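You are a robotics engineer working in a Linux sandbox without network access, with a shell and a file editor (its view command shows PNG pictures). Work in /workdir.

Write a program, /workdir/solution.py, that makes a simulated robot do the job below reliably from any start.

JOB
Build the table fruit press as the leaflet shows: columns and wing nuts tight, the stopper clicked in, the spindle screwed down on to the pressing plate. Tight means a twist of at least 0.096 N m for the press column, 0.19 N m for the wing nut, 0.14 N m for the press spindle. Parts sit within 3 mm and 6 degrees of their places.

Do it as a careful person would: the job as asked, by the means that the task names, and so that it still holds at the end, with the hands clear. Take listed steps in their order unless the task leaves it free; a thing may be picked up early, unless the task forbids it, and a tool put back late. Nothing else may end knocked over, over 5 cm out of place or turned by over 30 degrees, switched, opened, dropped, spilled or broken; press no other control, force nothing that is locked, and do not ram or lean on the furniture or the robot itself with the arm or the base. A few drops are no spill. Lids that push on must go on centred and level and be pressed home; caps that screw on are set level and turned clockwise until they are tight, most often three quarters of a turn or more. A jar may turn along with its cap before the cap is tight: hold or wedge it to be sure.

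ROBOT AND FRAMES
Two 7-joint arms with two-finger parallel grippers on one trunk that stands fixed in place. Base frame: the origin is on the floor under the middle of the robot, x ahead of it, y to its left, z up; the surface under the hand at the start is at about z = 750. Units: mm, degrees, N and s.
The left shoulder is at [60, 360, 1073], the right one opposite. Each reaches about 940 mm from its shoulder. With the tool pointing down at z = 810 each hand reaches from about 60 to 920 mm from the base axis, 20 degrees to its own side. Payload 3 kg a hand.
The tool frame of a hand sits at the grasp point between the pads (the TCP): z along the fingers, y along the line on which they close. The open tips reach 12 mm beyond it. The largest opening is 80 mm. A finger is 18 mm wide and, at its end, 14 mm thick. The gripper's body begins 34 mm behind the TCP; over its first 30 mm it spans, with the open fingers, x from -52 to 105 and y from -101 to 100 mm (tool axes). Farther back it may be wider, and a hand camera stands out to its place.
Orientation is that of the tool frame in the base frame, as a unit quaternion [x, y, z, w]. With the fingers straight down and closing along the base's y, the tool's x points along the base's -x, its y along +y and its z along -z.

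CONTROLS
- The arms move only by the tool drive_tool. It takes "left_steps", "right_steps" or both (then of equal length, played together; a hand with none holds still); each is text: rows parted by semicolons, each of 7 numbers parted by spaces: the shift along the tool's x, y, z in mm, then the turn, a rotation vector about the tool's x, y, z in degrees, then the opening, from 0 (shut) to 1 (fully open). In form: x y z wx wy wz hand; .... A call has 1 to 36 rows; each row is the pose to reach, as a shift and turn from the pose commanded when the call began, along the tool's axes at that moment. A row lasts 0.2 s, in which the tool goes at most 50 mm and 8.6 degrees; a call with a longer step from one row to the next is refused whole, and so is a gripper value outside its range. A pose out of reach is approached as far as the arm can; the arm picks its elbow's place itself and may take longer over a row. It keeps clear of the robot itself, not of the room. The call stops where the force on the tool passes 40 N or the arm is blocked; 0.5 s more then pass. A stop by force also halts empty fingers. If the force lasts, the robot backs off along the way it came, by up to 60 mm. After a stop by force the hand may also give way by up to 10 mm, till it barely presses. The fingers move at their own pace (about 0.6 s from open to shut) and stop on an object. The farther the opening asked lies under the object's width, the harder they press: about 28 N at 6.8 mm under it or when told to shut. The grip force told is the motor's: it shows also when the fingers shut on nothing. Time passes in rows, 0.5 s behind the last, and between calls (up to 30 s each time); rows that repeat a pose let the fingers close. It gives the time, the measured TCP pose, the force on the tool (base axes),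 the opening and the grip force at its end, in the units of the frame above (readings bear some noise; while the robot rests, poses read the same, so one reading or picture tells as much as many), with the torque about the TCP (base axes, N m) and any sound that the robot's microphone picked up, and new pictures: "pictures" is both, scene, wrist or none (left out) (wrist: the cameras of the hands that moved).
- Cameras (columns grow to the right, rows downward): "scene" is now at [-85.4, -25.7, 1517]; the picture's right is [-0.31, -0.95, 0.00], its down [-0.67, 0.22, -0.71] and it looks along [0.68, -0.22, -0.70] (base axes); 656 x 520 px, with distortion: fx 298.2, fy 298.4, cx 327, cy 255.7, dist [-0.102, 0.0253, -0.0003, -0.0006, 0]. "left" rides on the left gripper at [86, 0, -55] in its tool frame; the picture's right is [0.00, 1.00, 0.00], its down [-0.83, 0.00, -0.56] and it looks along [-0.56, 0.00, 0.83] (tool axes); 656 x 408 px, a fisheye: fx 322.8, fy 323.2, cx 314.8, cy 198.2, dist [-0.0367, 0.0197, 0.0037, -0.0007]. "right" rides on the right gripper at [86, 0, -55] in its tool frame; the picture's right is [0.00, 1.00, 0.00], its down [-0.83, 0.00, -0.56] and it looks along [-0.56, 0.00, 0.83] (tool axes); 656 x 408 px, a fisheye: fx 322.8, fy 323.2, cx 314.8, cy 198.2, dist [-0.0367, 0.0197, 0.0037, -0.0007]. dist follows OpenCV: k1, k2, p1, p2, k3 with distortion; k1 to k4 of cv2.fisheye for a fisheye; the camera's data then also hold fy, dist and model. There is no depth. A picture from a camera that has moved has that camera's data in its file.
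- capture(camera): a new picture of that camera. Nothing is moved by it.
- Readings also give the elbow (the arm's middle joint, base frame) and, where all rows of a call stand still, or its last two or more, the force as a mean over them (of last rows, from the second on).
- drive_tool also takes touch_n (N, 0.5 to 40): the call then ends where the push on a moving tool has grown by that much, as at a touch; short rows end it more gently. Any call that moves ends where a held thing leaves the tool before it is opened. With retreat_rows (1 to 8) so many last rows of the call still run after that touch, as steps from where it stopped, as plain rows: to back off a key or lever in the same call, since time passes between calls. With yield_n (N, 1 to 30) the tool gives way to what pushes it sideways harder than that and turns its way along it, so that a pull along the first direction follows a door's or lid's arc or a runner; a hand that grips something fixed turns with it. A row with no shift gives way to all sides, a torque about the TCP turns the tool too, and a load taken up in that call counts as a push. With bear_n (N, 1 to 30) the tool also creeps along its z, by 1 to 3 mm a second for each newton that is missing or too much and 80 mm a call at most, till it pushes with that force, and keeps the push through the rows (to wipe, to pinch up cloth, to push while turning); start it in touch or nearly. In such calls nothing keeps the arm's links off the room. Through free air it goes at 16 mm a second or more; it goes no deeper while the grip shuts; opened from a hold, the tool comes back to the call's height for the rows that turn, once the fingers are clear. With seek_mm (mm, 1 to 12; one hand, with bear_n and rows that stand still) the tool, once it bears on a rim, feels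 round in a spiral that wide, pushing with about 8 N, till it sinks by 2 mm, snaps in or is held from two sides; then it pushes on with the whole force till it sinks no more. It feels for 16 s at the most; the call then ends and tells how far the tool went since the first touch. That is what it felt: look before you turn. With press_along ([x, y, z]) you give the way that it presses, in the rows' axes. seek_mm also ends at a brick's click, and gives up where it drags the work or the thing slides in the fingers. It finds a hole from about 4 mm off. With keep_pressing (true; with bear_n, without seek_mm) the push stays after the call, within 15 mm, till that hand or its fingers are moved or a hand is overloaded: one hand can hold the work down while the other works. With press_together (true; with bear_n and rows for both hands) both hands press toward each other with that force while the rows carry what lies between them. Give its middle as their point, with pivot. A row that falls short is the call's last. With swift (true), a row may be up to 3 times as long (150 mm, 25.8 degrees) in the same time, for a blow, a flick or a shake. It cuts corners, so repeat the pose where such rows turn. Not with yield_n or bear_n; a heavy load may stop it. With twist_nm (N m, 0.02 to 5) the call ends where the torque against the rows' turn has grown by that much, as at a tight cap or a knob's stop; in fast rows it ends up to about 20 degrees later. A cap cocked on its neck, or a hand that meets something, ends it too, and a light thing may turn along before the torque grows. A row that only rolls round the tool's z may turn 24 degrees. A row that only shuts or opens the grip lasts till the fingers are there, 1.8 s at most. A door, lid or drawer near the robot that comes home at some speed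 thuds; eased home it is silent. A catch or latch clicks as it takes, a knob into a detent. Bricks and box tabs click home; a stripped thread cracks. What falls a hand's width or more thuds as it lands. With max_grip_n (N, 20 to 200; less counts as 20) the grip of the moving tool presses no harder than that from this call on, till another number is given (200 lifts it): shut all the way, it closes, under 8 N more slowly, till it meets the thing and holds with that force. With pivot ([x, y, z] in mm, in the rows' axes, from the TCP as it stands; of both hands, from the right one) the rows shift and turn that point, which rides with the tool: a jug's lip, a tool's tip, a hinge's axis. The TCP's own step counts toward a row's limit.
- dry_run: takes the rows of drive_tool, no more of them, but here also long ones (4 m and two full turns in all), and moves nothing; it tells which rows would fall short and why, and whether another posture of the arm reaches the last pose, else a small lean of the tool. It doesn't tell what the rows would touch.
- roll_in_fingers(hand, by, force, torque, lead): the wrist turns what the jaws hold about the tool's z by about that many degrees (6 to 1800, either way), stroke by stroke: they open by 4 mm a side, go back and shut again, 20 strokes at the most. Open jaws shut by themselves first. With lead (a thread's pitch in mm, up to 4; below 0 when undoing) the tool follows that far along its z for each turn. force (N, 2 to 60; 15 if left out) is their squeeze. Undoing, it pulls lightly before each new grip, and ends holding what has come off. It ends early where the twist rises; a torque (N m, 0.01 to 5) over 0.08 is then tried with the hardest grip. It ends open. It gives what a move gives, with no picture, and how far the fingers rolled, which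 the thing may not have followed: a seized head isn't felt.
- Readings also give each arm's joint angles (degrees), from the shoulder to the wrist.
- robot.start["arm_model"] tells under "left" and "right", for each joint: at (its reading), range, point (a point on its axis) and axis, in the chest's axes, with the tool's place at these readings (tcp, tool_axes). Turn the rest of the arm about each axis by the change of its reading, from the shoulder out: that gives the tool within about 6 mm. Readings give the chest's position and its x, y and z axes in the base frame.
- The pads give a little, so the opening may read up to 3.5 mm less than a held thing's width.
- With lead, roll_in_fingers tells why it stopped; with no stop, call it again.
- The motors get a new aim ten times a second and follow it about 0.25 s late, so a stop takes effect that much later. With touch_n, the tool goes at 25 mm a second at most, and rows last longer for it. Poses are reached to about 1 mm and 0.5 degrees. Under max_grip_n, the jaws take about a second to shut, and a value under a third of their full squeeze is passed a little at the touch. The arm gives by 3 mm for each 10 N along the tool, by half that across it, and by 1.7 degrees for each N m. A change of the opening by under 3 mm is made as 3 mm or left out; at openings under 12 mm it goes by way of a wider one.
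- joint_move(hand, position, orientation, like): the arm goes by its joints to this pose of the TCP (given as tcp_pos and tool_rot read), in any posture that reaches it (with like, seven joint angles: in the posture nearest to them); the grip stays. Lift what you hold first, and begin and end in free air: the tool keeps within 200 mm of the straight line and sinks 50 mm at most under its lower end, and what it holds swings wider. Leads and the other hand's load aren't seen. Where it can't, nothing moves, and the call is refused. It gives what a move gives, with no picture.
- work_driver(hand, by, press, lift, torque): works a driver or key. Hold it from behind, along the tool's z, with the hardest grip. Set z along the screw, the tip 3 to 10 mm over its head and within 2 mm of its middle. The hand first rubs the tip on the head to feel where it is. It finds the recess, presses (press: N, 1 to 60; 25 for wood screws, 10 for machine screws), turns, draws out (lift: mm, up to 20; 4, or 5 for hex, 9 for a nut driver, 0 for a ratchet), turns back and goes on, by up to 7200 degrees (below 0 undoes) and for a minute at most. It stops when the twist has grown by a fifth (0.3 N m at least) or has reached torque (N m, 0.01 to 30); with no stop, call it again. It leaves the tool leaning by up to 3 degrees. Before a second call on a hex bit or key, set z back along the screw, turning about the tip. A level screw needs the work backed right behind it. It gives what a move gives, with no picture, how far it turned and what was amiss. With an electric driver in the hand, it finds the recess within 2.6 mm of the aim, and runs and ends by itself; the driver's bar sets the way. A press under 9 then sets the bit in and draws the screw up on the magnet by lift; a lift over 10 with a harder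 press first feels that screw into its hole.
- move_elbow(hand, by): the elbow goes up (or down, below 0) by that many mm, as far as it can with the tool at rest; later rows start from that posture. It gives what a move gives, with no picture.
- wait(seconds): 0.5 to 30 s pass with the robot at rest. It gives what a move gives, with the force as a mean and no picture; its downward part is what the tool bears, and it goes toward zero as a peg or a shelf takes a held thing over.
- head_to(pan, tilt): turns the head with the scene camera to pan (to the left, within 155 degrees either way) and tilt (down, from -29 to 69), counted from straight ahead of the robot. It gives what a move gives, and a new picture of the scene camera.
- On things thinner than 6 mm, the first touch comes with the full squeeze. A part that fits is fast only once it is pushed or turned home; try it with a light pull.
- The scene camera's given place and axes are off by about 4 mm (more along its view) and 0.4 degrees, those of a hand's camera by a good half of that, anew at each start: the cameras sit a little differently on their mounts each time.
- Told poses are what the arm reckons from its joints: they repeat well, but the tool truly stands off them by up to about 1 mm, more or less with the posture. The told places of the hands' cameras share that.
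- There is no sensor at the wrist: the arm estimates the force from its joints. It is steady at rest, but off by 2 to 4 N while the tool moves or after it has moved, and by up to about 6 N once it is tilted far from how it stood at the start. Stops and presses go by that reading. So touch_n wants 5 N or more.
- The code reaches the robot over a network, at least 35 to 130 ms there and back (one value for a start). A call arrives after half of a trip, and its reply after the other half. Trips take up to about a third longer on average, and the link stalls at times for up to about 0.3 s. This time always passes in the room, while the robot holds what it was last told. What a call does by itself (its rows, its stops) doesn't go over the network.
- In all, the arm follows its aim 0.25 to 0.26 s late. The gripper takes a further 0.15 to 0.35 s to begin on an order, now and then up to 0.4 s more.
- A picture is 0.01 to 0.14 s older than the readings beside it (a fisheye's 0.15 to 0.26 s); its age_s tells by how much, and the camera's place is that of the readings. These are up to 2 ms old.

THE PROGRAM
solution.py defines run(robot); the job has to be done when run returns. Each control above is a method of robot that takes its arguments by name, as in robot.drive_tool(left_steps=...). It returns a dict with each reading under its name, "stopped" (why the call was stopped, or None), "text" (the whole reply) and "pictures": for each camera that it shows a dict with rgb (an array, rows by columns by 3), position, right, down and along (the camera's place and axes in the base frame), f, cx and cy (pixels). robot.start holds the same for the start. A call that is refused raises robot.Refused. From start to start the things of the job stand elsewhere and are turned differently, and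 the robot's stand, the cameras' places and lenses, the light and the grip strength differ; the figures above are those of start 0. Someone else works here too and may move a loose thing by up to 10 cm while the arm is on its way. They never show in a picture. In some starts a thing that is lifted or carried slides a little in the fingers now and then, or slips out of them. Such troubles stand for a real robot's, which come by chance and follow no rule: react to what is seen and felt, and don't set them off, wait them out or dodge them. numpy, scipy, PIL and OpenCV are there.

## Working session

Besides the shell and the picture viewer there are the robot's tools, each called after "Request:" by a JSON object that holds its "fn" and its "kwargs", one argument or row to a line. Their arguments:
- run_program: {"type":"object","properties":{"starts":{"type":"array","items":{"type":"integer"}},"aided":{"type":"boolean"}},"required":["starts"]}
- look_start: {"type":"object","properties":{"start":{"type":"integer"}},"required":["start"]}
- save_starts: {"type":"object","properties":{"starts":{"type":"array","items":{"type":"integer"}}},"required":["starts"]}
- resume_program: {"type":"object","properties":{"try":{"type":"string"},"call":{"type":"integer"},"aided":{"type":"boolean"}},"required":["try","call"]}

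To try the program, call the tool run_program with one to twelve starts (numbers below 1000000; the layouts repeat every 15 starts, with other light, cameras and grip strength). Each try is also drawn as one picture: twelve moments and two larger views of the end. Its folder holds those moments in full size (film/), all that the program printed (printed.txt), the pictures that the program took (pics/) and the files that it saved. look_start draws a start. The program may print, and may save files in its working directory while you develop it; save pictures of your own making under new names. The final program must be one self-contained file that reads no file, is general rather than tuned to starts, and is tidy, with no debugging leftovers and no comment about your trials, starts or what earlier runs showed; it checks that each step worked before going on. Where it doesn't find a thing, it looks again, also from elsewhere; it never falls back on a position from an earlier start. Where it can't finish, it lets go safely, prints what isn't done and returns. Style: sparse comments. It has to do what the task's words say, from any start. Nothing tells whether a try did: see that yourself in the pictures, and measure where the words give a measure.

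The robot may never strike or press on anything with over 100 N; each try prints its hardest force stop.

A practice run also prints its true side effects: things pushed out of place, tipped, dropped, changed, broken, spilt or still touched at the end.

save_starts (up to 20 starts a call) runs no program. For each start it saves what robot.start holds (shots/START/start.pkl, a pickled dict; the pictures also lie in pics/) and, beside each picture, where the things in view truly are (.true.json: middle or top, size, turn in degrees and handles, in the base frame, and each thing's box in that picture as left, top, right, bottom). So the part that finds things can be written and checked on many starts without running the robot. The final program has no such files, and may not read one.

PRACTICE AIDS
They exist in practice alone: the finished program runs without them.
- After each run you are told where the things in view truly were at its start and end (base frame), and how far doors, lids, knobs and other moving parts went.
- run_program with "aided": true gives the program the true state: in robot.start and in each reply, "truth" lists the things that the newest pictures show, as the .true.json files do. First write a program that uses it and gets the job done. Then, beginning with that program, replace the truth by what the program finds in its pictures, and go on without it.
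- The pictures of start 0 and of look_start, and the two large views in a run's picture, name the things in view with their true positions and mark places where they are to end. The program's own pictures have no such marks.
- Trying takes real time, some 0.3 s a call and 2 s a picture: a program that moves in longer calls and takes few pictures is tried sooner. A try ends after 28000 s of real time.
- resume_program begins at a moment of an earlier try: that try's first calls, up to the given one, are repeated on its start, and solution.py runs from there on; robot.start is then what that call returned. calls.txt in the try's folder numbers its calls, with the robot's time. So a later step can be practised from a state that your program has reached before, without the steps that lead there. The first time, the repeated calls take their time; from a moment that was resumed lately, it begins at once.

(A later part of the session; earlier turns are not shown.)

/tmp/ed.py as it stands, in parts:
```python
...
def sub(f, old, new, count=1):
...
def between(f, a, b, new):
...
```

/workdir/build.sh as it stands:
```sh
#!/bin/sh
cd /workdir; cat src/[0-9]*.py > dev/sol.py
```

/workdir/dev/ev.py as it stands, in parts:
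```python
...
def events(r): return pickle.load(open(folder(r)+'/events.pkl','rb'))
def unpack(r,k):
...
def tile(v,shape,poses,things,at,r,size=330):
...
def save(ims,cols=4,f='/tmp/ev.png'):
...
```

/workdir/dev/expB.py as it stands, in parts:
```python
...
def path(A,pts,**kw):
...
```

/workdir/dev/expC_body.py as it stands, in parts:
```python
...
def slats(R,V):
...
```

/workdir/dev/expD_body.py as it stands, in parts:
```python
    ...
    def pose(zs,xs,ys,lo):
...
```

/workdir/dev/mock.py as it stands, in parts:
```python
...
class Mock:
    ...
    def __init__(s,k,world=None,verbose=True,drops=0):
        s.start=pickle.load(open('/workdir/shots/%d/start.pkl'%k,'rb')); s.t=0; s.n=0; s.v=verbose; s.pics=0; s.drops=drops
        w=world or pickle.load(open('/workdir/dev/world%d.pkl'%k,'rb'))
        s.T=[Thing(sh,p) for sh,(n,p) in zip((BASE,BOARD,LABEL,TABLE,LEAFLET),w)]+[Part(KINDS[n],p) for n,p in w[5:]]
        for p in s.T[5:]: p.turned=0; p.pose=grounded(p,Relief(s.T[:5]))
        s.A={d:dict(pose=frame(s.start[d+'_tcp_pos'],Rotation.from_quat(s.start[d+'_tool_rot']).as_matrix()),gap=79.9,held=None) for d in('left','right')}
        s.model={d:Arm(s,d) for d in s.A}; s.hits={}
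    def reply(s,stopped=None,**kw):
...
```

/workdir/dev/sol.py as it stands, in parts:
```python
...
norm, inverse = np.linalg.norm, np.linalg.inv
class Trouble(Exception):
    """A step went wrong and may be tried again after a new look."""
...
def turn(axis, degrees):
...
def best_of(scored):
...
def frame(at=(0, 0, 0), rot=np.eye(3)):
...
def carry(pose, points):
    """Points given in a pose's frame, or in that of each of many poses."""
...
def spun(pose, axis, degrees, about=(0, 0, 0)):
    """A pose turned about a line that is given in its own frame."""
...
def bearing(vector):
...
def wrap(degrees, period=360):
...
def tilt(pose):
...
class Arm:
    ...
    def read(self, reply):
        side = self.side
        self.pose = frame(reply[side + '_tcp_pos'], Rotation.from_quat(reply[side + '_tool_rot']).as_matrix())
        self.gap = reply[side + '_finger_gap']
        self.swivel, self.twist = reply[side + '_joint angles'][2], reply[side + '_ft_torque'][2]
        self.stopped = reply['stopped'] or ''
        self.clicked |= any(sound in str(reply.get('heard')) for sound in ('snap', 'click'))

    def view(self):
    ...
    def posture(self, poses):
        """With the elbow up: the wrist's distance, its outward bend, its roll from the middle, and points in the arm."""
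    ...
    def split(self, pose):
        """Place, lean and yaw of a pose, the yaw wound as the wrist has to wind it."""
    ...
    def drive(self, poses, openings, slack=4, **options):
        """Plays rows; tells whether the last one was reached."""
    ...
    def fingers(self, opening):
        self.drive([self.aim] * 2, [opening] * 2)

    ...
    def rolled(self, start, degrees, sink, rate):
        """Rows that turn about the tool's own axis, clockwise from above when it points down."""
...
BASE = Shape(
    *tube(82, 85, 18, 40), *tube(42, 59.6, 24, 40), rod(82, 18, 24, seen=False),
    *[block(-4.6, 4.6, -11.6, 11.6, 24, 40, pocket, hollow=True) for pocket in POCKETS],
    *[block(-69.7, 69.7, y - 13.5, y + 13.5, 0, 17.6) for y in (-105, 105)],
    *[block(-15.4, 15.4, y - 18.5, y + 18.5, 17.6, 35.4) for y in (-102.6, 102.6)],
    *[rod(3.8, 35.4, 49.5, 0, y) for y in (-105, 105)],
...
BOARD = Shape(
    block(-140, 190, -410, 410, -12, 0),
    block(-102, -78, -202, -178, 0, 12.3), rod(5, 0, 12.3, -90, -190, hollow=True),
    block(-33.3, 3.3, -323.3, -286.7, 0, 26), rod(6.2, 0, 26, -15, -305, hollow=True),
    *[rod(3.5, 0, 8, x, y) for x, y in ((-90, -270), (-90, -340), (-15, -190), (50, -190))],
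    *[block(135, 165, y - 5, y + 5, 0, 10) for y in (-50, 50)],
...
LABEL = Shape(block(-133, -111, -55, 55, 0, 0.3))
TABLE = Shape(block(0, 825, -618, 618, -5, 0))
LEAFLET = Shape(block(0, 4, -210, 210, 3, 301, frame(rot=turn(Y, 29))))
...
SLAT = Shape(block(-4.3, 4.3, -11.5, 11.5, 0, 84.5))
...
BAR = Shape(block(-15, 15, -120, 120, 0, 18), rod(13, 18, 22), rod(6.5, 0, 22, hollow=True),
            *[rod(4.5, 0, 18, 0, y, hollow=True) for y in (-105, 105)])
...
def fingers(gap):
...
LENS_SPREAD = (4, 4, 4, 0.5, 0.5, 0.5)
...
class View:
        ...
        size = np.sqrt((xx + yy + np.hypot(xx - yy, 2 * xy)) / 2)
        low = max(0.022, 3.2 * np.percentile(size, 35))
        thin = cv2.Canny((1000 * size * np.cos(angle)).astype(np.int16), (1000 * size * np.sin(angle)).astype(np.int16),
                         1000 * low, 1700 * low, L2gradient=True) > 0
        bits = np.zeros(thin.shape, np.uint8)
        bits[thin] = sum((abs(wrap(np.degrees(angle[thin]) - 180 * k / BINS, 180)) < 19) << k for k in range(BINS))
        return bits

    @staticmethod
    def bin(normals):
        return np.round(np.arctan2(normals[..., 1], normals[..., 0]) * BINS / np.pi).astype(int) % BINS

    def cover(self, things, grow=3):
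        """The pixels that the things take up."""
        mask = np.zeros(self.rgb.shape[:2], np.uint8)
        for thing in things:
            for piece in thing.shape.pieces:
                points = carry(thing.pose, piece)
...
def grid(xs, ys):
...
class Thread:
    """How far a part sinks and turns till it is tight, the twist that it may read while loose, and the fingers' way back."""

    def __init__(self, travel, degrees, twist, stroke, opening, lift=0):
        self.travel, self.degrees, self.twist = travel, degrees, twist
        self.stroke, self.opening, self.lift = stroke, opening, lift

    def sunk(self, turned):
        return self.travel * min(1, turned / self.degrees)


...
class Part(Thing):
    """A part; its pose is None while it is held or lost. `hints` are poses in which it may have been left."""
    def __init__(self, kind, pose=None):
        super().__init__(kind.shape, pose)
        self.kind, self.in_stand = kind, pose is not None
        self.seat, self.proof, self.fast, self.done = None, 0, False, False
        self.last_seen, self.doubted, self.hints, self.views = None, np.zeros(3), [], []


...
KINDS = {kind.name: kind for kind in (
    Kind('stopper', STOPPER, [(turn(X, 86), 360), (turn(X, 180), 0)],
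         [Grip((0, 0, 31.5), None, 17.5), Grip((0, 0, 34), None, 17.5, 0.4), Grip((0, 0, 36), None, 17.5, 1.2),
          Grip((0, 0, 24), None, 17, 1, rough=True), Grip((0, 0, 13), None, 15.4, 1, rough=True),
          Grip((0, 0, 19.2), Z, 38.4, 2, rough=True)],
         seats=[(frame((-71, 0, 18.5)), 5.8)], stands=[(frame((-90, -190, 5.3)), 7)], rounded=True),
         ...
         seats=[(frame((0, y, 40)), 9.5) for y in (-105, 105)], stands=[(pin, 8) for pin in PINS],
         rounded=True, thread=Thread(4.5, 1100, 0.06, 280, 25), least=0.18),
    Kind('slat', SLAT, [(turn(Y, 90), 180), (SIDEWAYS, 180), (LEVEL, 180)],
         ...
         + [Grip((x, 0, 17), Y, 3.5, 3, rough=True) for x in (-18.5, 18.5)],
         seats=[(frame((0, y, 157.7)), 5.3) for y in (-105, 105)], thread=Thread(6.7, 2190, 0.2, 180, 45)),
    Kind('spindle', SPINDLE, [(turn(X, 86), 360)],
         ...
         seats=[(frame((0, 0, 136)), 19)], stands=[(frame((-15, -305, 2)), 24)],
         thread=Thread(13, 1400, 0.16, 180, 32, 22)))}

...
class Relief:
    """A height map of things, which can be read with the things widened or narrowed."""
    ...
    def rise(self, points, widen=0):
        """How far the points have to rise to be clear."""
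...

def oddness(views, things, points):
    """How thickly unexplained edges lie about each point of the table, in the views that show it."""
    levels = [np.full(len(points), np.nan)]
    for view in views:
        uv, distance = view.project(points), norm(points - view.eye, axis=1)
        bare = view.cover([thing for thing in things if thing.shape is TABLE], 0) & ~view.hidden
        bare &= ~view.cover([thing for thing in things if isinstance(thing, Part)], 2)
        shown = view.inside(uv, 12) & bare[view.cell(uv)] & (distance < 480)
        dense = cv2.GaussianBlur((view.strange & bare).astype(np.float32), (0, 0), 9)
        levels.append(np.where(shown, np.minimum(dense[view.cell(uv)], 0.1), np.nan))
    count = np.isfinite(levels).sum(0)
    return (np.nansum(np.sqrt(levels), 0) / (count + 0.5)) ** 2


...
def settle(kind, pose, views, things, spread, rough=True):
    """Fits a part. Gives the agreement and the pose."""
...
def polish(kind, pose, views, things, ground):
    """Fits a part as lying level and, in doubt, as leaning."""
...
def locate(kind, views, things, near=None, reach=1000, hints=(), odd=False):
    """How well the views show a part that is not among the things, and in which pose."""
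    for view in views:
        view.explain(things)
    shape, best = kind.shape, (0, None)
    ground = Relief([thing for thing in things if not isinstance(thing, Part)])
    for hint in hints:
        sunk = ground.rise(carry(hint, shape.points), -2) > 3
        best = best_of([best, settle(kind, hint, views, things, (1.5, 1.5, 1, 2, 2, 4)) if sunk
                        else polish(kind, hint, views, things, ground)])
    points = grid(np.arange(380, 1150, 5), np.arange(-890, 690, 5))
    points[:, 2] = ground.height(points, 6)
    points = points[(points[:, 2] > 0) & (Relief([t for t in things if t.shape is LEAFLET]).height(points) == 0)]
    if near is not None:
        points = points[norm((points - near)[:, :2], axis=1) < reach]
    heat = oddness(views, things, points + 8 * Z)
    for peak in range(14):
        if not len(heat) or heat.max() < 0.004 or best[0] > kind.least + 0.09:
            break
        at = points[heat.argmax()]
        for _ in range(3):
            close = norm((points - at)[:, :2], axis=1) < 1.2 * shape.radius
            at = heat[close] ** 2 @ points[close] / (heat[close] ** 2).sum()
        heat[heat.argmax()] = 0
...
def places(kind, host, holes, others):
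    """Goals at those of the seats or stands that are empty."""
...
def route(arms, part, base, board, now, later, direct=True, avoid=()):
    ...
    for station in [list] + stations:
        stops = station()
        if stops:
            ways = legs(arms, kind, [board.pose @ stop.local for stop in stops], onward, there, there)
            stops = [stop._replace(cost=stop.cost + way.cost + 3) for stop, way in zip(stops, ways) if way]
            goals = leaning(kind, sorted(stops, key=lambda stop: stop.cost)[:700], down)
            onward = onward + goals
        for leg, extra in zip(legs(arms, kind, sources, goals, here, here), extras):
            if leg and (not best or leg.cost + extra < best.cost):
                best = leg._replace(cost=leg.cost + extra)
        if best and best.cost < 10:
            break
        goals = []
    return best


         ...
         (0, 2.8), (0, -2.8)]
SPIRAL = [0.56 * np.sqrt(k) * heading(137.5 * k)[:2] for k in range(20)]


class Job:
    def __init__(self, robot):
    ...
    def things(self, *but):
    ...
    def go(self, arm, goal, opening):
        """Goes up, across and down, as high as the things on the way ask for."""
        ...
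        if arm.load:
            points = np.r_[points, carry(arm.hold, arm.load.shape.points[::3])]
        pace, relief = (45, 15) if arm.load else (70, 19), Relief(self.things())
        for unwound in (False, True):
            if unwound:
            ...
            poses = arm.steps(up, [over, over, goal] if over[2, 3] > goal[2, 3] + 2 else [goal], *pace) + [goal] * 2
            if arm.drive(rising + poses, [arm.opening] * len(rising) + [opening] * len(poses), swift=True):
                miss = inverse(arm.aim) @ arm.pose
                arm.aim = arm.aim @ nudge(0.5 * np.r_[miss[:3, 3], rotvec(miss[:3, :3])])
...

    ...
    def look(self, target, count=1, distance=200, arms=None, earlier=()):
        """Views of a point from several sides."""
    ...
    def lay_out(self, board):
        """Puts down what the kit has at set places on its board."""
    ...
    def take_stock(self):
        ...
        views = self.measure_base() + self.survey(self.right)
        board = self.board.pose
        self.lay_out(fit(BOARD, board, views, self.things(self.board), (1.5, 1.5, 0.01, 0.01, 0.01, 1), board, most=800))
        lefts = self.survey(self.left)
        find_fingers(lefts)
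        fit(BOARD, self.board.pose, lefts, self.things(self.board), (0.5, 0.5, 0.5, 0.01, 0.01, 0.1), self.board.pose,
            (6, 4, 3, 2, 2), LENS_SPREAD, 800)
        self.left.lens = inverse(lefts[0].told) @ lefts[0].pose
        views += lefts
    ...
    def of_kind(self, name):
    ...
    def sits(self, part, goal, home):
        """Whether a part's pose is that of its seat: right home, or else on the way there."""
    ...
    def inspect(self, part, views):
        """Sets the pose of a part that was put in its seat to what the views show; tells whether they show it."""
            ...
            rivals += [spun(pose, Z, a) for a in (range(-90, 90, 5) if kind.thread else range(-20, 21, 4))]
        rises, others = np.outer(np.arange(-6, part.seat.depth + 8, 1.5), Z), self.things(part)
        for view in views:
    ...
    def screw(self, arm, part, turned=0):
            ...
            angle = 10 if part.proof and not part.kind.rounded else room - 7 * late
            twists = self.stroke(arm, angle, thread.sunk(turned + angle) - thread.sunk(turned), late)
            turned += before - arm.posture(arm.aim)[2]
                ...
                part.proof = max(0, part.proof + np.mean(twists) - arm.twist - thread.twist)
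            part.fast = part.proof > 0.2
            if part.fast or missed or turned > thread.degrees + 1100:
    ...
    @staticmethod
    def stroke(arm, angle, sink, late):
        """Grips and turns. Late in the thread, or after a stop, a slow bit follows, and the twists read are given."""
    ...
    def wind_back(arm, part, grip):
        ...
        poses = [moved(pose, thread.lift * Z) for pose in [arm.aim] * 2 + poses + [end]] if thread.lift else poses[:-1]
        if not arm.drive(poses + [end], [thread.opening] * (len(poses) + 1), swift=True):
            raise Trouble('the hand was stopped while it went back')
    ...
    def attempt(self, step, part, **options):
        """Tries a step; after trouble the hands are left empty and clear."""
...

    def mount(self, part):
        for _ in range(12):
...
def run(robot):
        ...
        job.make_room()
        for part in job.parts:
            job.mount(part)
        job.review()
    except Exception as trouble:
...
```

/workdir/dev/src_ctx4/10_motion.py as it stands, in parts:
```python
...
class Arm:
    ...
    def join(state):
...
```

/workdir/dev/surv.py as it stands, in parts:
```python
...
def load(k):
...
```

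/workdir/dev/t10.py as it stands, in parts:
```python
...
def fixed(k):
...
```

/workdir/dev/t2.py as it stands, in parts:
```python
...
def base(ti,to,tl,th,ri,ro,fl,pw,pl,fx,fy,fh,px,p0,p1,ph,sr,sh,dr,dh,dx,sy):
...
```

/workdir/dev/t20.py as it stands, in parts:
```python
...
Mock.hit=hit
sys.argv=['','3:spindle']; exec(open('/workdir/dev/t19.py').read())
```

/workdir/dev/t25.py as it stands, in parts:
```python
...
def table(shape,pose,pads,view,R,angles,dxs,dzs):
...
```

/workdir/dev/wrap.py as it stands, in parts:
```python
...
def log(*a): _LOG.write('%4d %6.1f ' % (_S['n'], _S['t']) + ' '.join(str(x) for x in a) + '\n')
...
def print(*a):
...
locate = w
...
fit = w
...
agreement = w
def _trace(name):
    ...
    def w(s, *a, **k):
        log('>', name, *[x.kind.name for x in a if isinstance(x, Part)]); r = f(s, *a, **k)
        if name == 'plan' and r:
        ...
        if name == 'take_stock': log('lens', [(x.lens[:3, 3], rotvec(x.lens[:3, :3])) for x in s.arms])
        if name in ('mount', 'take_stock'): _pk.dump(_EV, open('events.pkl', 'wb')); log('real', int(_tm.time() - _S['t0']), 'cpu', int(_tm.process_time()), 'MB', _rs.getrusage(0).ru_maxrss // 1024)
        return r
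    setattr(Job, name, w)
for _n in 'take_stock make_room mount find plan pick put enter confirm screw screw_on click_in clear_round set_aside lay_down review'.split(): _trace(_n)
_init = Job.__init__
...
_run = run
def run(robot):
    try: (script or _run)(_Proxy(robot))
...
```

```bash
cd /workdir; cat dev/ed.py; cat > /tmp/e1.py <<'E'
import sys; sys.path.insert(0,'/workdir/dev')
from ed import *
sub(M,"""        self.gap = reply[side + '_finger_gap']
""","""        self.gap, self.time = reply[side + '_finger_gap'], reply['time']
""")
sub(M,"self.drive([self.aim] * 2, [opening] * 2)","self.drive([self.aim] * 2, [opening] * 2, np.inf)")
sub(W,'''    """How far a part sinks and turns till it is tight, the twist that it may read while loose, and the fingers' way back."""

    def __init__(self, travel, degrees, twist, stroke, opening, lift=0):
        self.travel, self.degrees, self.twist = travel, degrees, twist
''','''    """How far a part sinks and turns till it is tight, and the way of the fingers between strokes.

    `loose` is the twist that the wrist may read while the part runs freely; a stroke stops at `limit`.
    """

    def __init__(self, travel, degrees, loose, limit, stroke, opening, lift=0):
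        self.travel, self.degrees, self.loose, self.limit = travel, degrees, loose, limit
''')
sub(W,"Thread(4.5, 1100, 0.06, 280, 25)","Thread(4, 1050, 0.06, 0.25, 270, 25)")
sub(W,"Thread(6.7, 2190, 0.2, 180, 45)","Thread(6.7, 2190, 0.22, 0.45, 180, 45)")
sub(W,"Thread(13, 1400, 0.16, 180, 32, 22)","Thread(13, 1400, 0.18, 0.45, 180, 32, 22)")
sub(W,"self.seat, self.proof, self.fast, self.done = None, 0, False, False","self.seat, self.proof, self.fast, self.done, self.tries = None, 0, False, False, 0")
sub(W,'''def oddness(views, things, points):
    """How thickly unexplained edges lie about each point of the table, in the views that show it."""
''','''def oddness(views, table, skipped, points):
    """How thickly unexplained edges lie about each point, in the views that show it against the table."""
''')
sub(W,'''        bare = view.cover([thing for thing in things if thing.shape is TABLE], 0) & ~view.hidden
        bare &= ~view.cover([thing for thing in things if isinstance(thing, Part)], 2)
''','''        bare = view.cover(table, 0) & ~view.hidden & ~view.cover(skipped, 2)
''')
between(W,'''    ground = Relief([thing for thing in things if not isinstance(thing, Part)])
''','''    points = grid(np.arange(380, 1150, 5)''','''    skipped = [thing for thing in things if isinstance(thing, Part) and not (odd and thing.done)]
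    ground = Relief([thing for thing in things if not isinstance(thing, Part) or thing.done])
    for hint in hints:
        sunk = ground.rise(carry(hint, shape.points), -2)
        if abs(sunk) > 3:
            best = best_of([best, settle(kind, hint, views, things, (1.5, 1.5, 1, 2, 2, 4))])
        if sunk <= 3:
            best = best_of([best, polish(kind, hint, views, things, ground)])
''')
sub(W,"heat = oddness(views, things, points + 8 * Z)","heat = oddness(views, [thing for thing in things if thing.shape is TABLE], skipped, points + 8 * Z)")
sub(P,'''            if leg and (not best or leg.cost + extra < best.cost):
''','''            too_loose = leg and leg.goal.host is base and extra > 1
            if leg and not too_loose and (not best or leg.cost + extra < best.cost):
''')
sub(J,'''            points = np.r_[points, carry(arm.hold, arm.load.shape.points[::3])]
''','''            held = carry(arm.hold, arm.load.shape.points[::3])
            points = np.r_[points, held + DROOP * np.outer(norm(held[:, :2], axis=1), Z)]
''')
sub(J,"[opening] * len(poses), swift=True):\n                miss","[opening] * len(poses), 8, swift=True):\n                miss")
sub(J,"""for k in range(20)]
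""","""for k in range(20)]
DROOP = 0.15  # How far a load may sag, for each millimetre that it reaches beyond the fingers.
PATIENCE = 2400  # Seconds after which no new try is begun.
""")
sub(J,'''        fit(BOARD, self.board.pose, lefts, self.things(self.board), (0.5, 0.5, 0.5, 0.01, 0.01, 0.1), self.board.pose,
            (6, 4, 3, 2, 2), LENS_SPREAD, 800)
''','''        board = self.board.pose
        self.lay_out(fit(BOARD, board, lefts, self.things(self.board), (0.5, 0.5, 0.3, 0.01, 0.01, 0.1), board,
                         (6, 4, 3, 2, 2), LENS_SPREAD, 800))
''')
sub(J,'''        rises, others =''','''        if part.shape is BAR:
            rivals += [spun(pose, Z, a, (0, y, 0)) for a in range(-24, 25) for y in (-105, 105)]
        rises, others =''')
between(J,'''            twists = self.stroke(arm, angle''','''            part.fast = part.proof''','''            twists = self.stroke(arm, thread, angle, thread.sunk(turned + angle) - thread.sunk(turned), late)
            turned += before - arm.posture(arm.aim)[2]
            missed = arm.gap < part.kind.grips[0].width - 3
            arm.fingers(thread.opening)
            part.pose = frame(seat[:3, 3] - thread.sunk(turned) * Z, turn(Z, bearing((arm.pose @ arm.hold)[:3, 0])))
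            if twists and not missed:
                twist = np.mean([thread.limit if twist is None else twist - arm.twist for twist in twists])
                part.proof = max(0, part.proof + twist - thread.loose)
''')
between(J,'''    def stroke(arm, angle, sink, late):''','''    @staticmethod
    def wind_back''','''    def stroke(arm, thread, angle, sink, late):
        """Grips and turns. Late in the thread, or after a stop, a slow bit follows.

        Gives the twists read then, with None for a stop at the limit.
        """
        poses = [arm.aim] * (3 if arm.opening else 0) + arm.rolled(arm.aim, angle, sink, 15 if late else 23.5)
        free = arm.drive(poses, [0] * len(poses), 8, swift=True, twist_nm=thread.limit)
        if not free and not any(word in arm.stopped for word in ('torque', 'twist')):
            raise Trouble('the hand was stopped while it turned')
        if free and not late:
            return []
        twists = [None] if not free else [arm.twist] if angle > 40 else []
        arm.drive(arm.rolled(arm.aim, 7, 0, 2.5), [0] * 3, 8, twist_nm=0.8)
        return twists + [arm.twist]

''')
sub(J,"[thread.opening] * (len(poses) + 1), swift=True):","[thread.opening] * (len(poses) + 1), 8, swift=True):")
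between(J,'''    def mount(self, part):''','''def run(robot):''','''    def mount(self, parts):
        """Mounts the parts of one kind; one that gives trouble waits till the others are in."""
        while not all(part.done for part in parts):
            part = min((part for part in parts if not part.done), key=lambda one: one.tries // 3)
            if part.tries == 12 or max(arm.time for arm in self.arms) > PATIENCE:
                raise Trouble('the %s could not be mounted' % part.kind.name)
            part.tries += 1
            self.attempt(self.advance, part)

    def review(self):
        """A last look at the whole press. The hoop hides and holds the slats."""
        views = self.look(carry(self.base.pose, 110 * Z), 4, 230)
        for part in self.parts:
            if part.shape is not SLAT and self.inspect(part, views):
                part.done = self.sits(part, part.seat, False)


''')
sub(J,'''        for part in job.parts:
            job.mount(part)
''','''        for name in KINDS:
            job.mount(job.of_kind(name))
''')
E
python3 /tmp/e1.py; sh build.sh; grep -n "job.mount\|\.mount" dev/mock.py dev/wrap.py dev/t*.py | head; sed -n 1,140p dev/mock.py
```

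```text
import re
def sub(f, old, new, count=1):
    s=open(f).read(); assert s.count(old)>=1, (f, old[:60]); assert count==0 or s.count(old)==count, (f, s.count(old), old[:60])
    open(f,'w').write(s.replace(old,new))
def between(f, a, b, new):
    s=open(f).read(); i=s.index(a); j=s.index(b,i+1) if b else len(s)
    open(f,'w').write(s[:i]+new+s[j:])
M,S,V,W,P,J=['/workdir/src/%s.py'%n for n in ('10_motion','20_shapes','30_vision','35_world','40_plan','50_job')]
dev/t19.py:7:            try: j.mount(p)
"""Kinematic stand-in for the robot with perfect sight: checks logic, row limits and collisions."""
from dl import *
import pickle, traceback, random
class Refused(Exception): pass
def depth(points,thing):
    p=carry(inverse(thing.pose),points); s=thing.shape
    p=p[((p>s.points.min(0)-1)&(p<s.points.max(0)+1)).all(1)]
    if not len(p): return -9
    return -((s.planes[...,:3]@p.T+s.planes[...,3:]).max(1)).min()
def grounded(p,g):
    r=rested(p.kind,p.pose,g)
    if norm(rotvec(r[:3,:3]@p.pose[:3,:3].T))<6 and abs(r[2,3]-p.pose[2,3])<3: return r
    rise=g.rise(carry(p.pose,p.shape.points),-2); return moved(p.pose,rise*Z) if abs(rise)<2.5 else p.pose
class Mock:
    Refused=Refused
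    def __init__(s,k,world=None,verbose=True,drops=0):
        s.start=pickle.load(open('/workdir/shots/%d/start.pkl'%k,'rb')); s.t=0; s.n=0; s.v=verbose; s.pics=0; s.drops=drops
        w=world or pickle.load(open('/workdir/dev/world%d.pkl'%k,'rb'))
        s.T=[Thing(sh,p) for sh,(n,p) in zip((BASE,BOARD,LABEL,TABLE,LEAFLET),w)]+[Part(KINDS[n],p) for n,p in w[5:]]
        for p in s.T[5:]: p.turned=0; p.pose=grounded(p,Relief(s.T[:5]))
        s.A={d:dict(pose=frame(s.start[d+'_tcp_pos'],Rotation.from_quat(s.start[d+'_tool_rot']).as_matrix()),gap=79.9,held=None) for d in('left','right')}
        s.model={d:Arm(s,d) for d in s.A}; s.hits={}
    def reply(s,stopped=None,**kw):
        r=dict(stopped=stopped,text='',time=s.t,**kw); s.n+=1
        for d,a in s.A.items():
            r[d+'_tcp_pos']=a['pose'][:3,3]; r[d+'_tool_rot']=Rotation.from_matrix(a['pose'][:3,:3]).as_quat(); r[d+'_finger_gap']=a['gap']; r[d+'_joint angles']=[0]*7
            h=a['held']; r[d+'_ft_force']=[0,0,0]; r[d+'_ft_torque']=[0,0,.5 if h and h.kind.thread and h.turned>h.kind.thread.degrees else 0]
        return r
    def capture(s,camera):
        p=dict(s.start['pictures'][camera]); c=s.A[camera]['pose']@LENS; s.pics+=1
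        p.update(position=c[:3,3],right=c[:3,0],down=c[:3,1],along=c[:3,2]); return dict(pictures={camera:p})
    def dry_run(s,**kw): return dict(text='every row is in reach')
    def joint_move(s,hand,position,**kw):
        s.t+=5; s.A[hand]['pose']=upright(position,0); print('   (joint move)'); return s.reply()
    def hole(s,p,pose):
        for host,hs in ((s.T[0],p.kind.seats),(s.T[1],p.kind.stands)):
            for l,d in hs:
                g=host.pose@l
                if norm((g-pose)[:2,3])<2 and tilt(pose)<8 and (pose-g)[2,3]<d+1: return g,host
        return None,None
    def drive_tool(s,swift=False,touch_n=None,bear_n=None,twist_nm=None,**kw):
        d='left' if 'left_steps' in kw else 'right'; a=s.A[d]; rows=[np.array(r.split(),float) for r in kw[d+'_steps'].split(';')]
        assert 1<=len(rows)<=36
        s.t+=.6; p0=a['pose']; prev=np.zeros(7); stop=None; heard=None
        for r in rows:
            dr=rotvec(turn(prev[3:6],1).T@turn(r[3:6],1)); lim=25.8 if swift else 24 if norm(dr[:2])<1e-3 else 8.6
            if norm(r[:3]-prev[:3])>(150 if swift else 50) or norm(dr)>lim: raise Refused('row too long %s %s'%(r-prev,dr))
            prev=r
        if bear_n: s.t+=2; return s.reply(heard='snap' if bear_n>20 else None)
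        for r in rows:
            s.t+=.2; goal=p0@nudge(r[:6]); start=a['pose']; rel=inverse(start)@goal; ch=np.r_[rel[:3,3],rotvec(rel[:3,:3])]
            o=r[6]*80; h=a['held']
            if h and o>a['gap']+1:
                g,host=s.hole(h,h.pose)
                if g is None:
                    rest=max((nearest_rest(h.kind,rs,downward(h.pose)) for rs,_ in h.kind.rests),key=lambda m:-m[2]@downward(h.pose))
                    rot=turn(between(h.pose[:3,:3]@-rest[2],-Z),1)@h.pose[:3,:3]; h.pose=frame(h.middle-rot@h.shape.middle,rot)
                    h.pose=moved(h.pose,Relief(s.T[:5]).rise(carry(h.pose,h.shape.points))*Z)
                elif not h.kind.thread or host is s.T[1]: h.pose=at_height(h.pose,g[2,3])
                a['held']=h=None
            if o==0 and not h and a['gap']>1:
                line=carry(start,np.outer(np.arange(-40,40,.5),Y)[:,None]+np.array([[x,0,z] for x in np.linspace(-8,8,9) for z in np.linspace(-5,11,9)]))
                line=line[abs(np.arange(-40,40,.5))<a['gap']/2]
                for p in s.T[5:]:
                    if norm(p.middle-start[:3,3])<p.shape.radius+20:
                        ins=[i for i,l in enumerate(line) if depth(l,p)>0]
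                        if ins: a['held']=h=p; a['hold']=inverse(start)@p.pose; a['gap']=(ins[-1]-ins[0]+1)*.5-.5
            if not h: a['gap']=o
            n=int(max(1,norm(ch[:3])/(.3 if touch_n else 12),norm(ch[3:])/6))
            for i in range(1,n+1):
                pose=start@nudge(ch*i/n)
                g,host=s.hole(h,h.pose) if h else (None,None)
                if h and h.kind.thread and host is s.T[0] and twist_nm:
                    th=h.kind.thread
                    if h.turned>th.degrees: stop='the torque grew'; break
                    h.turned+=ch[5]/n; h.pose=at_height(pose@a['hold'],g[2,3]-th.travel*h.turned/th.degrees)
                elif h:
                    new=pose@a['hold']
                    if touch_n and (new[2,3]<g[2,3] if g is not None else max(depth(carry(new,h.shape.points),t) for t in (s.T[1],s.T[3]))>.3): stop='touch on the row'; break
                    h.pose=new
                elif touch_n and max(depth(carry(pose,tips(a['gap'])),t) for t in s.T)>.3: stop='touch on the row'; break
                a['pose']=pose
                if touch_n and i<n: continue
                far,bend,roll,_=s.model[d].posture(pose)
                if far>722 or bend>47 or abs(roll)>164: s.hit('reach',(int(far),int(bend),int(roll)),1)
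                pts=carry(pose,np.r_[tips(a['gap']),BODY])
                for t in s.T:
                    if t is h or norm(t.middle-pose[:3,3])>t.shape.radius+220: continue
                    nm=t.kind.name if isinstance(t,Part) else 'fixed%d'%s.T.index(t)
                    s.hit('hand',nm,depth(pts,t))
                    if h and g is None: s.hit(h.kind.name,nm,depth(carry(h.pose,h.shape.points),t)-.5)
            if stop: break
            if h and swift and not twist_nm and s.drops and random.random()<s.drops:
                rot=turn(Z,random.uniform(0,360))@random.choice(h.kind.rests)[0]; h.pose=frame(h.middle-rot@h.shape.middle,rot)
                h.pose=moved(h.pose,Relief([t for t in s.T if t is not h]).rise(carry(h.pose,h.shape.points))*Z); a['held']=None; a['gap']=0
                print('   (dropped at',h.middle,')'); stop='the held thing left the tool'; break
        return s.reply(stop)
    def hit(s,a,b,dp):
        if dp>.4 and s.hits.get((a,b),-9)<s.n-3: s.hits[a,b]=s.n; print('   HIT',a,b,'%.1f'%dp,'call',s.n,[f.name for f in traceback.extract_stack() if f.filename.endswith('sol.py')][-4:])
def patch(m):
    def true(shape,pose):
        p=min((t for t in m.T if t.shape is shape),key=lambda t:norm(t.middle-carry(pose,shape.middle))).pose.copy()
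        if shape in (STOPPER,COLUMN,PLATE): p=spun(p,Z,bearing((inverse(p)@pose)[:3,0]))
        elif shape in (SLAT,HOOP,BAR,NUT,SPINDLE) and (inverse(p)@pose)[0,0]<0: p=spun(p,Z,180)
        return p
    def locate_(kind,views,things,near=None,reach=1000,hints=(),odd=False):
        c=[t for t in m.T[5:] if t.kind is kind and all(norm(t.middle-o.middle)>9 for o in things if o.shape is t.shape) and (near is None or norm(t.middle-near)<reach)]
        return (.5,min(c,key=lambda t:0 if near is None else norm(t.middle-near)).pose.copy()) if c else (0,None)
    sol.fit=lambda shape,pose,*a,**k:true(shape,pose); sol.slid=lambda shape,pose,*a:pose; sol.View.still_shows=lambda *a:True
    sol.slide=lambda shape,poses,*a:true(shape,poses[0]); sol.agreement=lambda *a:.5; sol.find_fingers=lambda v:0
    sol.locate=locate_; sol.View.explain=lambda *a:0
_plan=Job.plan
def plan(s,part,**kw):
    t=time.time(); leg=_plan(s,part,**kw); m=vars(s.robot).get('r',s.robot)
    if leg and m.v:
        a,b=[leg.arm.split(p@leg.grasp.pose) for p in (leg.source,leg.goal.host.pose@leg.goal.local)]
        print('%4d %-7s %s c%.1f %s %s lean%2.0f yaw%4.0f -> %s%s lean%2.0f yaw%4.0f grip%s o%d %.1fs'%(m.t,part.kind.name,leg.arm.side[0],leg.cost,'R' if leg.grasp.rough else ' ',a[:3].astype(int),norm(a[3:6]),a[6],'seat' if leg.goal.host is s.base else 'stand' if leg.goal.depth else 'spot',b[:3].astype(int),norm(b[3:6]),b[6],leg.grasp.pose[:3,3].round(),leg.grasp.opening-leg.grasp.width,time.time()-t))
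    elif not leg: qprint('NO LEG',part.kind.name,str(part.middle))
    return leg
Job.plan=plan
def setup(k,**kw):
    m=Mock(k,**kw); patch(m); j=Job(m); j.take_stock(); return m,j
_pr=print; _last=[None]
def qprint(*a):
    if a not in _last[-2:]: _pr(*a)
    e=sys.exc_info()[1]
    if e and not isinstance(e,Trouble): traceback.print_exc()
    _last.append(a)
sol.print=qprint
if __name__=='__main__':
    for k in map(int,sys.argv[1:]):
        m=Mock(k); patch(m); t=time.time(); print('== layout',k); sol.run(m); print('sim',int(m.t),'calls',m.n,'pics',m.pics,'cpu',int(time.time()-t),'MB',__import__('resource').getrusage(0).ru_maxrss//1024)
```

```bash
cd /workdir; python3 - <<'E'
import sys; sys.path.insert(0,'/workdir/dev')
from ed import *
F='/workdir/dev/wrap.py'
sub(F,"log('>', name, *[x.kind.name for x in a if isinstance(x, Part)])","log('>', name, *[x.kind.name for x in (a[0][:1] if name == 'mount' else a) if isinstance(x, Part)])")
sub(F,"'take_stock make_room mount find","'take_stock make_room mount advance find")
sub(F,"if name in ('mount', 'take_stock'):","if name in ('advance', 'take_stock'):")
sub(F,"""            return r
        return call""","""                more = [l for l in r['text'].split('\\n') if not l.startswith(('time', 'left', 'right', 'chest', 'head', 'stopped', 'heard'))]
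                if more and not r['stopped']: log('  TEXT', ' / '.join(more)[:200])
            return r
        return call""")
sub('/workdir/dev/t19.py','j.mount(p)','j.mount([p])')
E
cat dev/dl.py; cat > dev/t35.py <<'E'
"""replays inspect + find for a misplaced part: t35.py RUN EVinspect EVfind"""
from ev import *
import time
run=sys.argv[1]
def job(things,C):
    j=Job.__new__(Job); j.fixed=[t for t in things if t.shape in (BASE,BOARD,LABEL,TABLE,LEAFLET)]; j.base=j.fixed[0]; j.parts=[]
    for t in things:
        k=[k for k in KINDS.values() if k.shape is t.shape]
        if k: p=Part(k[0],t.pose); p.done=norm((t.pose-j.base.pose)[:2,3])<110; j.parts.append(p)
    return j
ims=[]
e,shape,views,things=unpack(run,int(sys.argv[2])); j=job(things,0); kind=[k for k in KINDS.values() if k.shape is shape][0]
p=Part(kind,e['p0']); p.seat=min(places(kind,j.base,kind.seats,[]),key=lambda g:norm(j.base.pose@g.local-e['p0'])); j.parts.append(p)
for vs in (views[:1],views):
    p.pose=e['p0']; t=time.time(); r=j.inspect(p,vs); print('inspect',r,p.pose[:3,3],bearing(p.pose[:3,0]),tilt(p.pose),agreement(shape,p.pose,vs,j.things(p)),j.sits(p,p.seat,True),time.time()-t)
ims+=[tile(v,shape,[(p.pose,(0,255,255))],j.things(p),p.middle,140) for v in views]
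for k in sys.argv[3:]:
    e,shape,views,things=unpack(run,int(k)); t=time.time(); s,pose=locate(kind,views,j.things(p),p.middle,160,[p.pose],len(views)>2); print('find',s,pose[:3,3],bearing(pose[:3,0]),tilt(pose),time.time()-t)
    ims+=[tile(v,shape,[(pose,(0,255,255))],j.things(p),p.middle,140) for v in views]
save(ims)
E
sh build.sh; cd dev; python3 t35.py 016_start50 104 105 106
```

```text
import sys; sys.path.insert(0,'/workdir/dev')
from sol import *
import sol
import camlib, glob, json, time
from camlib import sheet
np.set_printoptions(suppress=True,precision=2,linewidth=200)
def V(f,corr=None,gap=79.9):
    if not f.startswith('/'): 
        r,n=f.split(':'); f=glob.glob('/workdir/runs/%s/pics/%s_*.png'%(r,n))[0]
    d=camlib.load(f)
    if corr is None: corr=nudge(np.array(camlib.CAL0['left' if 'left' in f else 'right']))
    v=View(d,corr,gap); v.f=f; return v
def draw(v,things,at=None,r=60,size=400,occl=True,gamma=.8,others=[]):
    if at is None: s=size/408; o=np.zeros(2); W,H=int(656*s),size
    else:
        rp=r*323/norm(at-v.eye); s=size/2/rp; o=v.project(np.array(at,float))-rp; W=H=size
    im=cv2.warpAffine(np.float32(v.rgb),np.float32([[s,0,-o[0]*s],[0,s,-o[1]*s]]),(W,H),flags=cv2.INTER_CUBIC)
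    im=np.ascontiguousarray((255*np.clip(im/255,0,1)**gamma).astype(np.uint8))
    for t in things:
        b=v.blockers([x for x in things+others if x is not t],t.middle,t.shape.radius) if occl else None
        P,T,L=v.outline(t.shape,t.pose,b)
        for p,q in zip(v.project(P-T*.35),v.project(P+T*.35)):
            cv2.line(im,tuple(((p-o)*s*16).astype(int)),tuple(((q-o)*s*16).astype(int)),(0,255,255),1,cv2.LINE_AA,4)
    return im
C0=frame((630,-210,762))
inspect False [ 728.58 -157.72  894.52] 0.04410975670767456 0.0 -0.008093102911929181 True 0.2699739933013916
inspect True [ 739.64 -157.48  894.88] -4.8616185693373035 1.6288175169982027 0.26711611064707075 False 0.7296850681304932
find 0.3729444784870497 [ 738.26 -157.2   895.37] -4.839533250651214 1.4209269588200275 0.9377338886260986
find 0.21560371893442762 [ 738.76 -157.79  895.09] -4.811019500800824 0.0030885157512264 49.7241997718811
```

```bash
cd /workdir/dev; cat > t36.py <<'E'
"""replays all inspect events of a shape: t36.py GLOB SHAPE"""
from ev import *
def job(things):
    j=Job.__new__(Job); j.fixed=[t for t in things if t.shape in (BASE,BOARD,LABEL,TABLE,LEAFLET)]; j.base=j.fixed[0]; j.parts=[]
    for t in things:
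        k=[k for k in KINDS.values() if k.shape is t.shape]
        if k: p=Part(k[0],t.pose); p.done=norm((t.pose-j.base.pose)[:2,3])<110; j.parts.append(p)
    return j
for d in sorted(glob.glob('/workdir/runs/'+sys.argv[1])):
    run=os.path.basename(d)
    for k,e in enumerate(events(run)):
        if e['tag']=='inspect' and e['shape']==sys.argv[2]:
            e,shape,views,things=unpack(run,k); j=job(things); kind=[k for k in KINDS.values() if k.shape is shape][0]
            p=Part(kind,e['p0']); p.seat=min(places(kind,j.base,kind.seats,[]),key=lambda g:norm(j.base.pose@g.local-e['p0'])); j.parts.append(p)
            r=j.inspect(p,views); seat=j.base.pose@p.seat.local
            print(run,k,len(views),r,j.sits(p,p.seat,True),'%.2f'%agreement(shape,p.pose,views,j.things(p)),(p.pose-seat)[:3,3]+kind.travel*Z,'y%.1f t%.1f'%(wrap(bearing(p.pose[:3,0]),180),tilt(p.pose)))
E
python3 t36.py "016*" BAR & python3 mock.py 5 > /tmp/m5.txt 2>&1; wait; cat /tmp/m5.txt
```

```text
016_start32 106 1 True True 0.21 [ 0.04  0.07 -0.65] y-0.1 t0.4
016_start32 145 4 True True 0.28 [-0.36  0.08 -0.21] y-0.3 t0.4
016_start38 107 1 True True 0.19 [ 0.25 -0.11 -0.85] y0.4 t0.3
016_start38 146 4 True True 0.28 [ 0.31 -0.34  0.11] y-0.1 t0.4
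016_start39 103 1 True True 0.17 [ 0.01  0.32 -0.51] y-0.2 t0.4
016_start39 140 4 True True 0.28 [0.49 0.7  0.2 ] y-0.3 t1.0
016_start44 123 1 True True 0.14 [-0.21  0.03 -0.35] y-0.5 t0.9
016_start46 97 1 True True 0.12 [-0.56  0.04 -0.96] y0.2 t0.9
016_start46 137 4 True True 0.26 [ 0.25  0.05 -0.37] y0.2 t0.7
016_start49 106 1 True True 0.61 [-0.33 -0.25 -0.35] y0.6 t0.4
016_start49 157 4 True True 0.28 [ 0.55 -0.42 -0.68] y0.2 t0.3
016_start50 103 1 False True -0.01 [0. 0. 0.] y0.0 t0.0
016_start50 104 3 True False 0.27 [11.06  0.23  0.35] y-4.9 t1.6
016_start52 106 1 False True 0.08 [0. 0. 0.] y-0.0 t0.0
016_start52 107 3 True True 0.32 [-0.66 -0.23 -0.2 ] y0.0 t0.8
016_start52 150 4 True True 0.30 [ 0.11 -0.08 -0.44] y-0.2 t0.7
016_start55 102 1 True True 0.17 [0.28 0.43 0.16] y-0.2 t1.1
016_start55 142 4 True True 0.29 [ 0.37  0.79 -0.45] y-0.4 t1.4
016_start56 106 1 True True 0.33 [ 0.57  0.41 -0.09] y-0.0 t1.3
016_start56 146 4 True True 0.22 [ 0.57  0.14 -0.5 ] y-0.3 t0.9
016_start57 100 1 True True 0.17 [ 0.35  0.19 -0.42] y0.5 t0.6
016_start57 137 4 True True 0.28 [ 0.72 -0.13 -0.33] y-0.1 t1.2
016_start58 105 1 True True 0.23 [-0.41  0.09 -0.41] y0.0 t0.4
016_start58 146 4 True True 0.25 [ 0.32 -0.13  0.27] y-0.2 t0.9
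== layout 5
  49 stopper r c8.5   [ 736 -518  782] lean26 yaw -37 -> seat[ 650 -150  818] lean60 yaw 135 grip[-0. 12. 38.] o12 0.2s
  81 column  r c0.2   [ 714 -348  858] lean 0 yaw  45 -> seat[729 -53 898] lean 0 yaw  75 grip[ 0.  0. 97.] o12 0.1s
 131 column  r c0.3   [ 779 -348  858] lean 0 yaw  45 -> seat[ 729 -263  898] lean 0 yaw  60 grip[ 0.  0. 97.] o12 0.1s
 184 slat    l c0.9   [706 213 846] lean15 yaw -90 -> seat[ 679 -157  866] lean15 yaw -90 grip[ 0.  1. 81.] o11 0.2s
 203 slat    l c1.0   [650 213 846] lean15 yaw -90 -> seat[ 688 -187  866] lean15 yaw -54 grip[ 0.  1. 81.] o11 0.1s
 222 slat    l c1.2   [706 167 849] lean15 yaw -90 -> seat[ 713 -111  869] lean15 yaw  18 grip[ 0.  1. 84.] o11 0.2s
 243 slat    r c1.1   [650 166 846] lean 0 yaw  90 -> seat[ 689 -129  866] lean 0 yaw  54 grip[ 0.  0. 81.] o11 0.3s
 262 slat    r c1.1   [706 120 846] lean15 yaw  90 -> seat[ 779 -159  866] lean15 yaw  90 grip[ 0. -1. 81.] o11 0.1s
 279 slat    r c0.4   [650 120 846] lean 0 yaw  90 -> seat[ 770 -129  866] lean 0 yaw 126 grip[ 0.  0. 81.] o11 0.1s
 298 slat    r c1.6   [706  75 846] lean 7 yaw  90 -> seat[ 745 -205  866] lean 8 yaw  18 grip[ 0.  0. 81.] o11 0.1s
 314 slat    r c1.1   [650  75 846] lean 7 yaw  90 -> seat[ 745 -111  866] lean 8 yaw -18 grip[ 0.  0. 81.] o11 0.2s
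 337 slat    l c2.2   [706  30 846] lean30 yaw -90 -> seat[ 712 -205  866] lean30 yaw -18 grip[ 0.  1. 81.] o11 0.2s
 361 slat    r c1.8   [650  29 849] lean15 yaw  90 -> seat[ 770 -187  869] lean15 yaw  54 grip[ 0.  1. 84.] o11 0.2s
 390 hoop    l c0.4   [782 178 777] lean 7 yaw-128 -> seat[ 659 -158  870] lean 7 yaw-180 grip[-70.   0.  16.] o12 0.3s
 418 plate   r c1.7   [ 910 -510  848] lean22 yaw 170 -> seat[ 729 -157  872] lean23 yaw  75 grip[ 1.  0. 87.] o11 0.2s
 436 bar     r c11.2   [ 878 -231  789] lean11 yaw  91 -> spot[ 817 -511  779] lean 8 yaw  90 grip[  0. -72.  18.] o12 1.8s
 455 bar     r c0.2   [ 817 -438  777] lean 0 yaw  90 -> seat[ 729 -158  910] lean 0 yaw  90 grip[ 0.  0. 16.] o12 0.5s
 477 nut     r c0.2   [ 601 -481  775] lean 0 yaw -28 -> seat[ 729 -263  932] lean 0 yaw  45 grip[ 0.  0. 14.] o12 0.2s
 574 nut     r c9.8 R [ 568 -378  764] lean15 yaw  -6 -> spot[ 610 -547  781] lean51 yaw -50 grip[ 2.  7. 15.] o12 3.0s
 596 nut     r c0.7   [ 608 -544  775] lean 0 yaw  60 -> seat[729 -53 932] lean 0 yaw -75 grip[ 0.  0. 14.] o12 0.2s
 699 spindle r c19.8 R [ 870 -367  777] lean40 yaw-150 -> spot[ 663 -637  766] lean40 yaw  30 grip[ 1.  8. 16.] o12 1.6s
 723 spindle r c8.0 R [ 637 -652  766] lean26 yaw  30 -> stand[ 712 -455  809] lean60 yaw 105 grip[ 0.  9. 46.] o12 0.5s
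 742 spindle r c0.1   [ 714 -463  838] lean 0 yaw  15 -> seat[ 729 -158  972] lean 0 yaw  60 grip[ 0.  0. 75.] o12 0.1s
The press is built.
sim 833 calls 449 pics 113 cpu 76 MB 173
```

```bash
cd /workdir/dev; cat > t37.py <<'E'
from ev import *
for d in sorted(glob.glob('/workdir/runs/'+sys.argv[1])):
    run=os.path.basename(d)
    try: E=events(run)
    except Exception: continue
    stock={}; seen=set(); out=[]
    for k,e in enumerate(E):
        if e['p1'] is None: continue
        c=carry(e['p1'],getattr(sol,e['shape']).middle)
        if e['tag']=='take_stock': stock.setdefault(e['shape'],[]).append(c)
        if e['tag']=='fit:pick' and e['shape'] in stock and sum(s==e['shape'] for s,_ in seen)<len(stock[e['shape']]):
            seen.add((e['shape'],k)); dd=min(norm(c-s) for s in stock[e['shape']])
            if dd>6: out.append('%s EV%d n%d %.0f'%(e['shape'],k,e['n'],dd))
    print(run,out)
E
python3 t37.py "01[456]*"; grep -h "no longer" ../runs/01[456]*/log.txt | cut -c1-100
```

```text
014_start15 []
014_start16 []
014_start17 []
014_start19 []
014_start20 []
014_start22 ['NUT EV33 n159 76']
014_start23 []
014_start25 []
014_start26 ['NUT EV34 n167 59']
014_start27 []
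014_start28 []
014_start29 []
015_start165 ['NUT EV108 n541 37']
015_start18 ['NUT EV107 n501 99']
015_start21 ['NUT EV106 n510 107']
015_start24 []
015_start31 []
015_start34 []
015_start35 ['NUT EV110 n519 77']
015_start37 []
015_start40 ['NUT EV107 n486 43']
015_start41 []
015_start42 []
015_start43 []
016_start32 []
016_start38 []
016_start39 []
016_start44 []
016_start46 ['NUT EV102 n455 40', 'SPINDLE EV112 n585 10']
016_start49 ['NUT EV111 n539 40']
016_start50 []
016_start52 []
016_start55 ['NUT EV107 n467 63']
016_start56 []
016_start57 ['NUT EV105 n500 39']
016_start58 []
 303  501.7 PRINT spindle: it is no longer where it was
 194  243.2 PRINT spindle: it is no longer where it was
 200  271.8 PRINT spindle: it is no longer where it was
  90  128.0 PRINT stopper: it is no longer where it was
 233  330.4 PRINT slat: it is no longer where it was
 330  425.0 PRINT slat: it is no longer where it was
 159  204.8 PRINT spindle: it is no longer where it was
 114  154.9 PRINT stopper: it is no longer where it was
 665 1046.7 PRINT spindle: it is no longer where it was
 210  330.6 PRINT slat: it is no longer where it was
 270  380.4 PRINT slat: it is no longer where it was
 317  427.6 PRINT slat: it is no longer where it was
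 179  303.4 PRINT slat: it is no longer where it was
 207  332.9 PRINT slat: it is no longer where it was
 299  492.0 PRINT slat: it is no longer where it was
 349  547.9 PRINT slat: it is no longer where it was
```

```bash
cd /workdir/dev; (python3 mock.py 1 7 13 > /tmp/ma.txt 2>&1 &  python3 mock.py 2 11 9 > /tmp/mb.txt 2>&1; wait); grep -v " -> " /tmp/ma.txt /tmp/mb.txt; grep " bar " /tmp/ma.txt /tmp/mb.txt
```

```text
/tmp/ma.txt:== layout 1
/tmp/ma.txt:   HIT spindle fixed3 2.0 call 389 ['transfer', 'pick', 'fingers', 'drive']
/tmp/ma.txt:The press is built.
/tmp/ma.txt:sim 819 calls 453 pics 115 cpu 90 MB 168
/tmp/ma.txt:== layout 7
/tmp/ma.txt:sim 842 calls 467 pics 119 cpu 86 MB 190
/tmp/ma.txt:== layout 13
/tmp/ma.txt:   HIT hand fixed3 1.1 call 25 ['transfer', 'pick', 'fingers', 'drive']
/tmp/ma.txt:sim 791 calls 425 pics 106 cpu 43 MB 192
/tmp/mb.txt:== layout 2
/tmp/mb.txt:   HIT reach (392, 3, -164) 1.0 call 36 ['reach_for', 'travel', 'go', 'drive']
/tmp/mb.txt:   HIT reach (403, -3, -164) 1.0 call 36 ['reach_for', 'travel', 'go', 'drive']
/tmp/mb.txt:The press is built.
/tmp/mb.txt:sim 777 calls 423 pics 106 cpu 31 MB 157
/tmp/mb.txt:== layout 11
/tmp/mb.txt:sim 802 calls 441 pics 111 cpu 63 MB 190
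/tmp/mb.txt:== layout 9
/tmp/mb.txt:   HIT spindle fixed1 4.4 call 361 ['transfer', 'pick', 'fingers', 'drive']
/tmp/mb.txt:   HIT hand fixed1 1.2 call 366 ['transfer', 'let_go', 'fingers', 'drive']
/tmp/mb.txt:sim 769 calls 425 pics 107 cpu 46 MB 190
/tmp/ma.txt: 451 bar     r c3.2   [ 780 -131  787] lean 0 yaw  90 -> seat[ 630 -131  910] lean 0 yaw  90 grip[  0. -72.  16.] o12 0.3s
/tmp/ma.txt: 449 bar     r c3.2   [ 778 -131  788] lean 0 yaw  90 -> seat[ 629 -131  911] lean 0 yaw  90 grip[  0. -72.  16.] o12 0.3s
/tmp/ma.txt: 425 bar     r c5.3   [829 -82 787] lean16 yaw  91 -> seat[679 -83 911] lean15 yaw  90 grip[  0. -73.  16.] o12 0.3s
/tmp/mb.txt: 427 bar     r c3.2   [ 781 -182  788] lean 0 yaw  90 -> seat[ 631 -182  911] lean 0 yaw  90 grip[  0. -72.  16.] o12 0.4s
/tmp/mb.txt: 454 bar     r c3.3   [ 777 -181  787] lean 8 yaw  90 -> seat[ 628 -181  910] lean 7 yaw  90 grip[  0. -72.  16.] o12 0.4s
/tmp/mb.txt: 424 bar     r c3.4   [ 779 -232  788] lean 8 yaw  90 -> seat[ 630 -232  911] lean 7 yaw  90 grip[  0. -72.  16.] o12 0.5s
```

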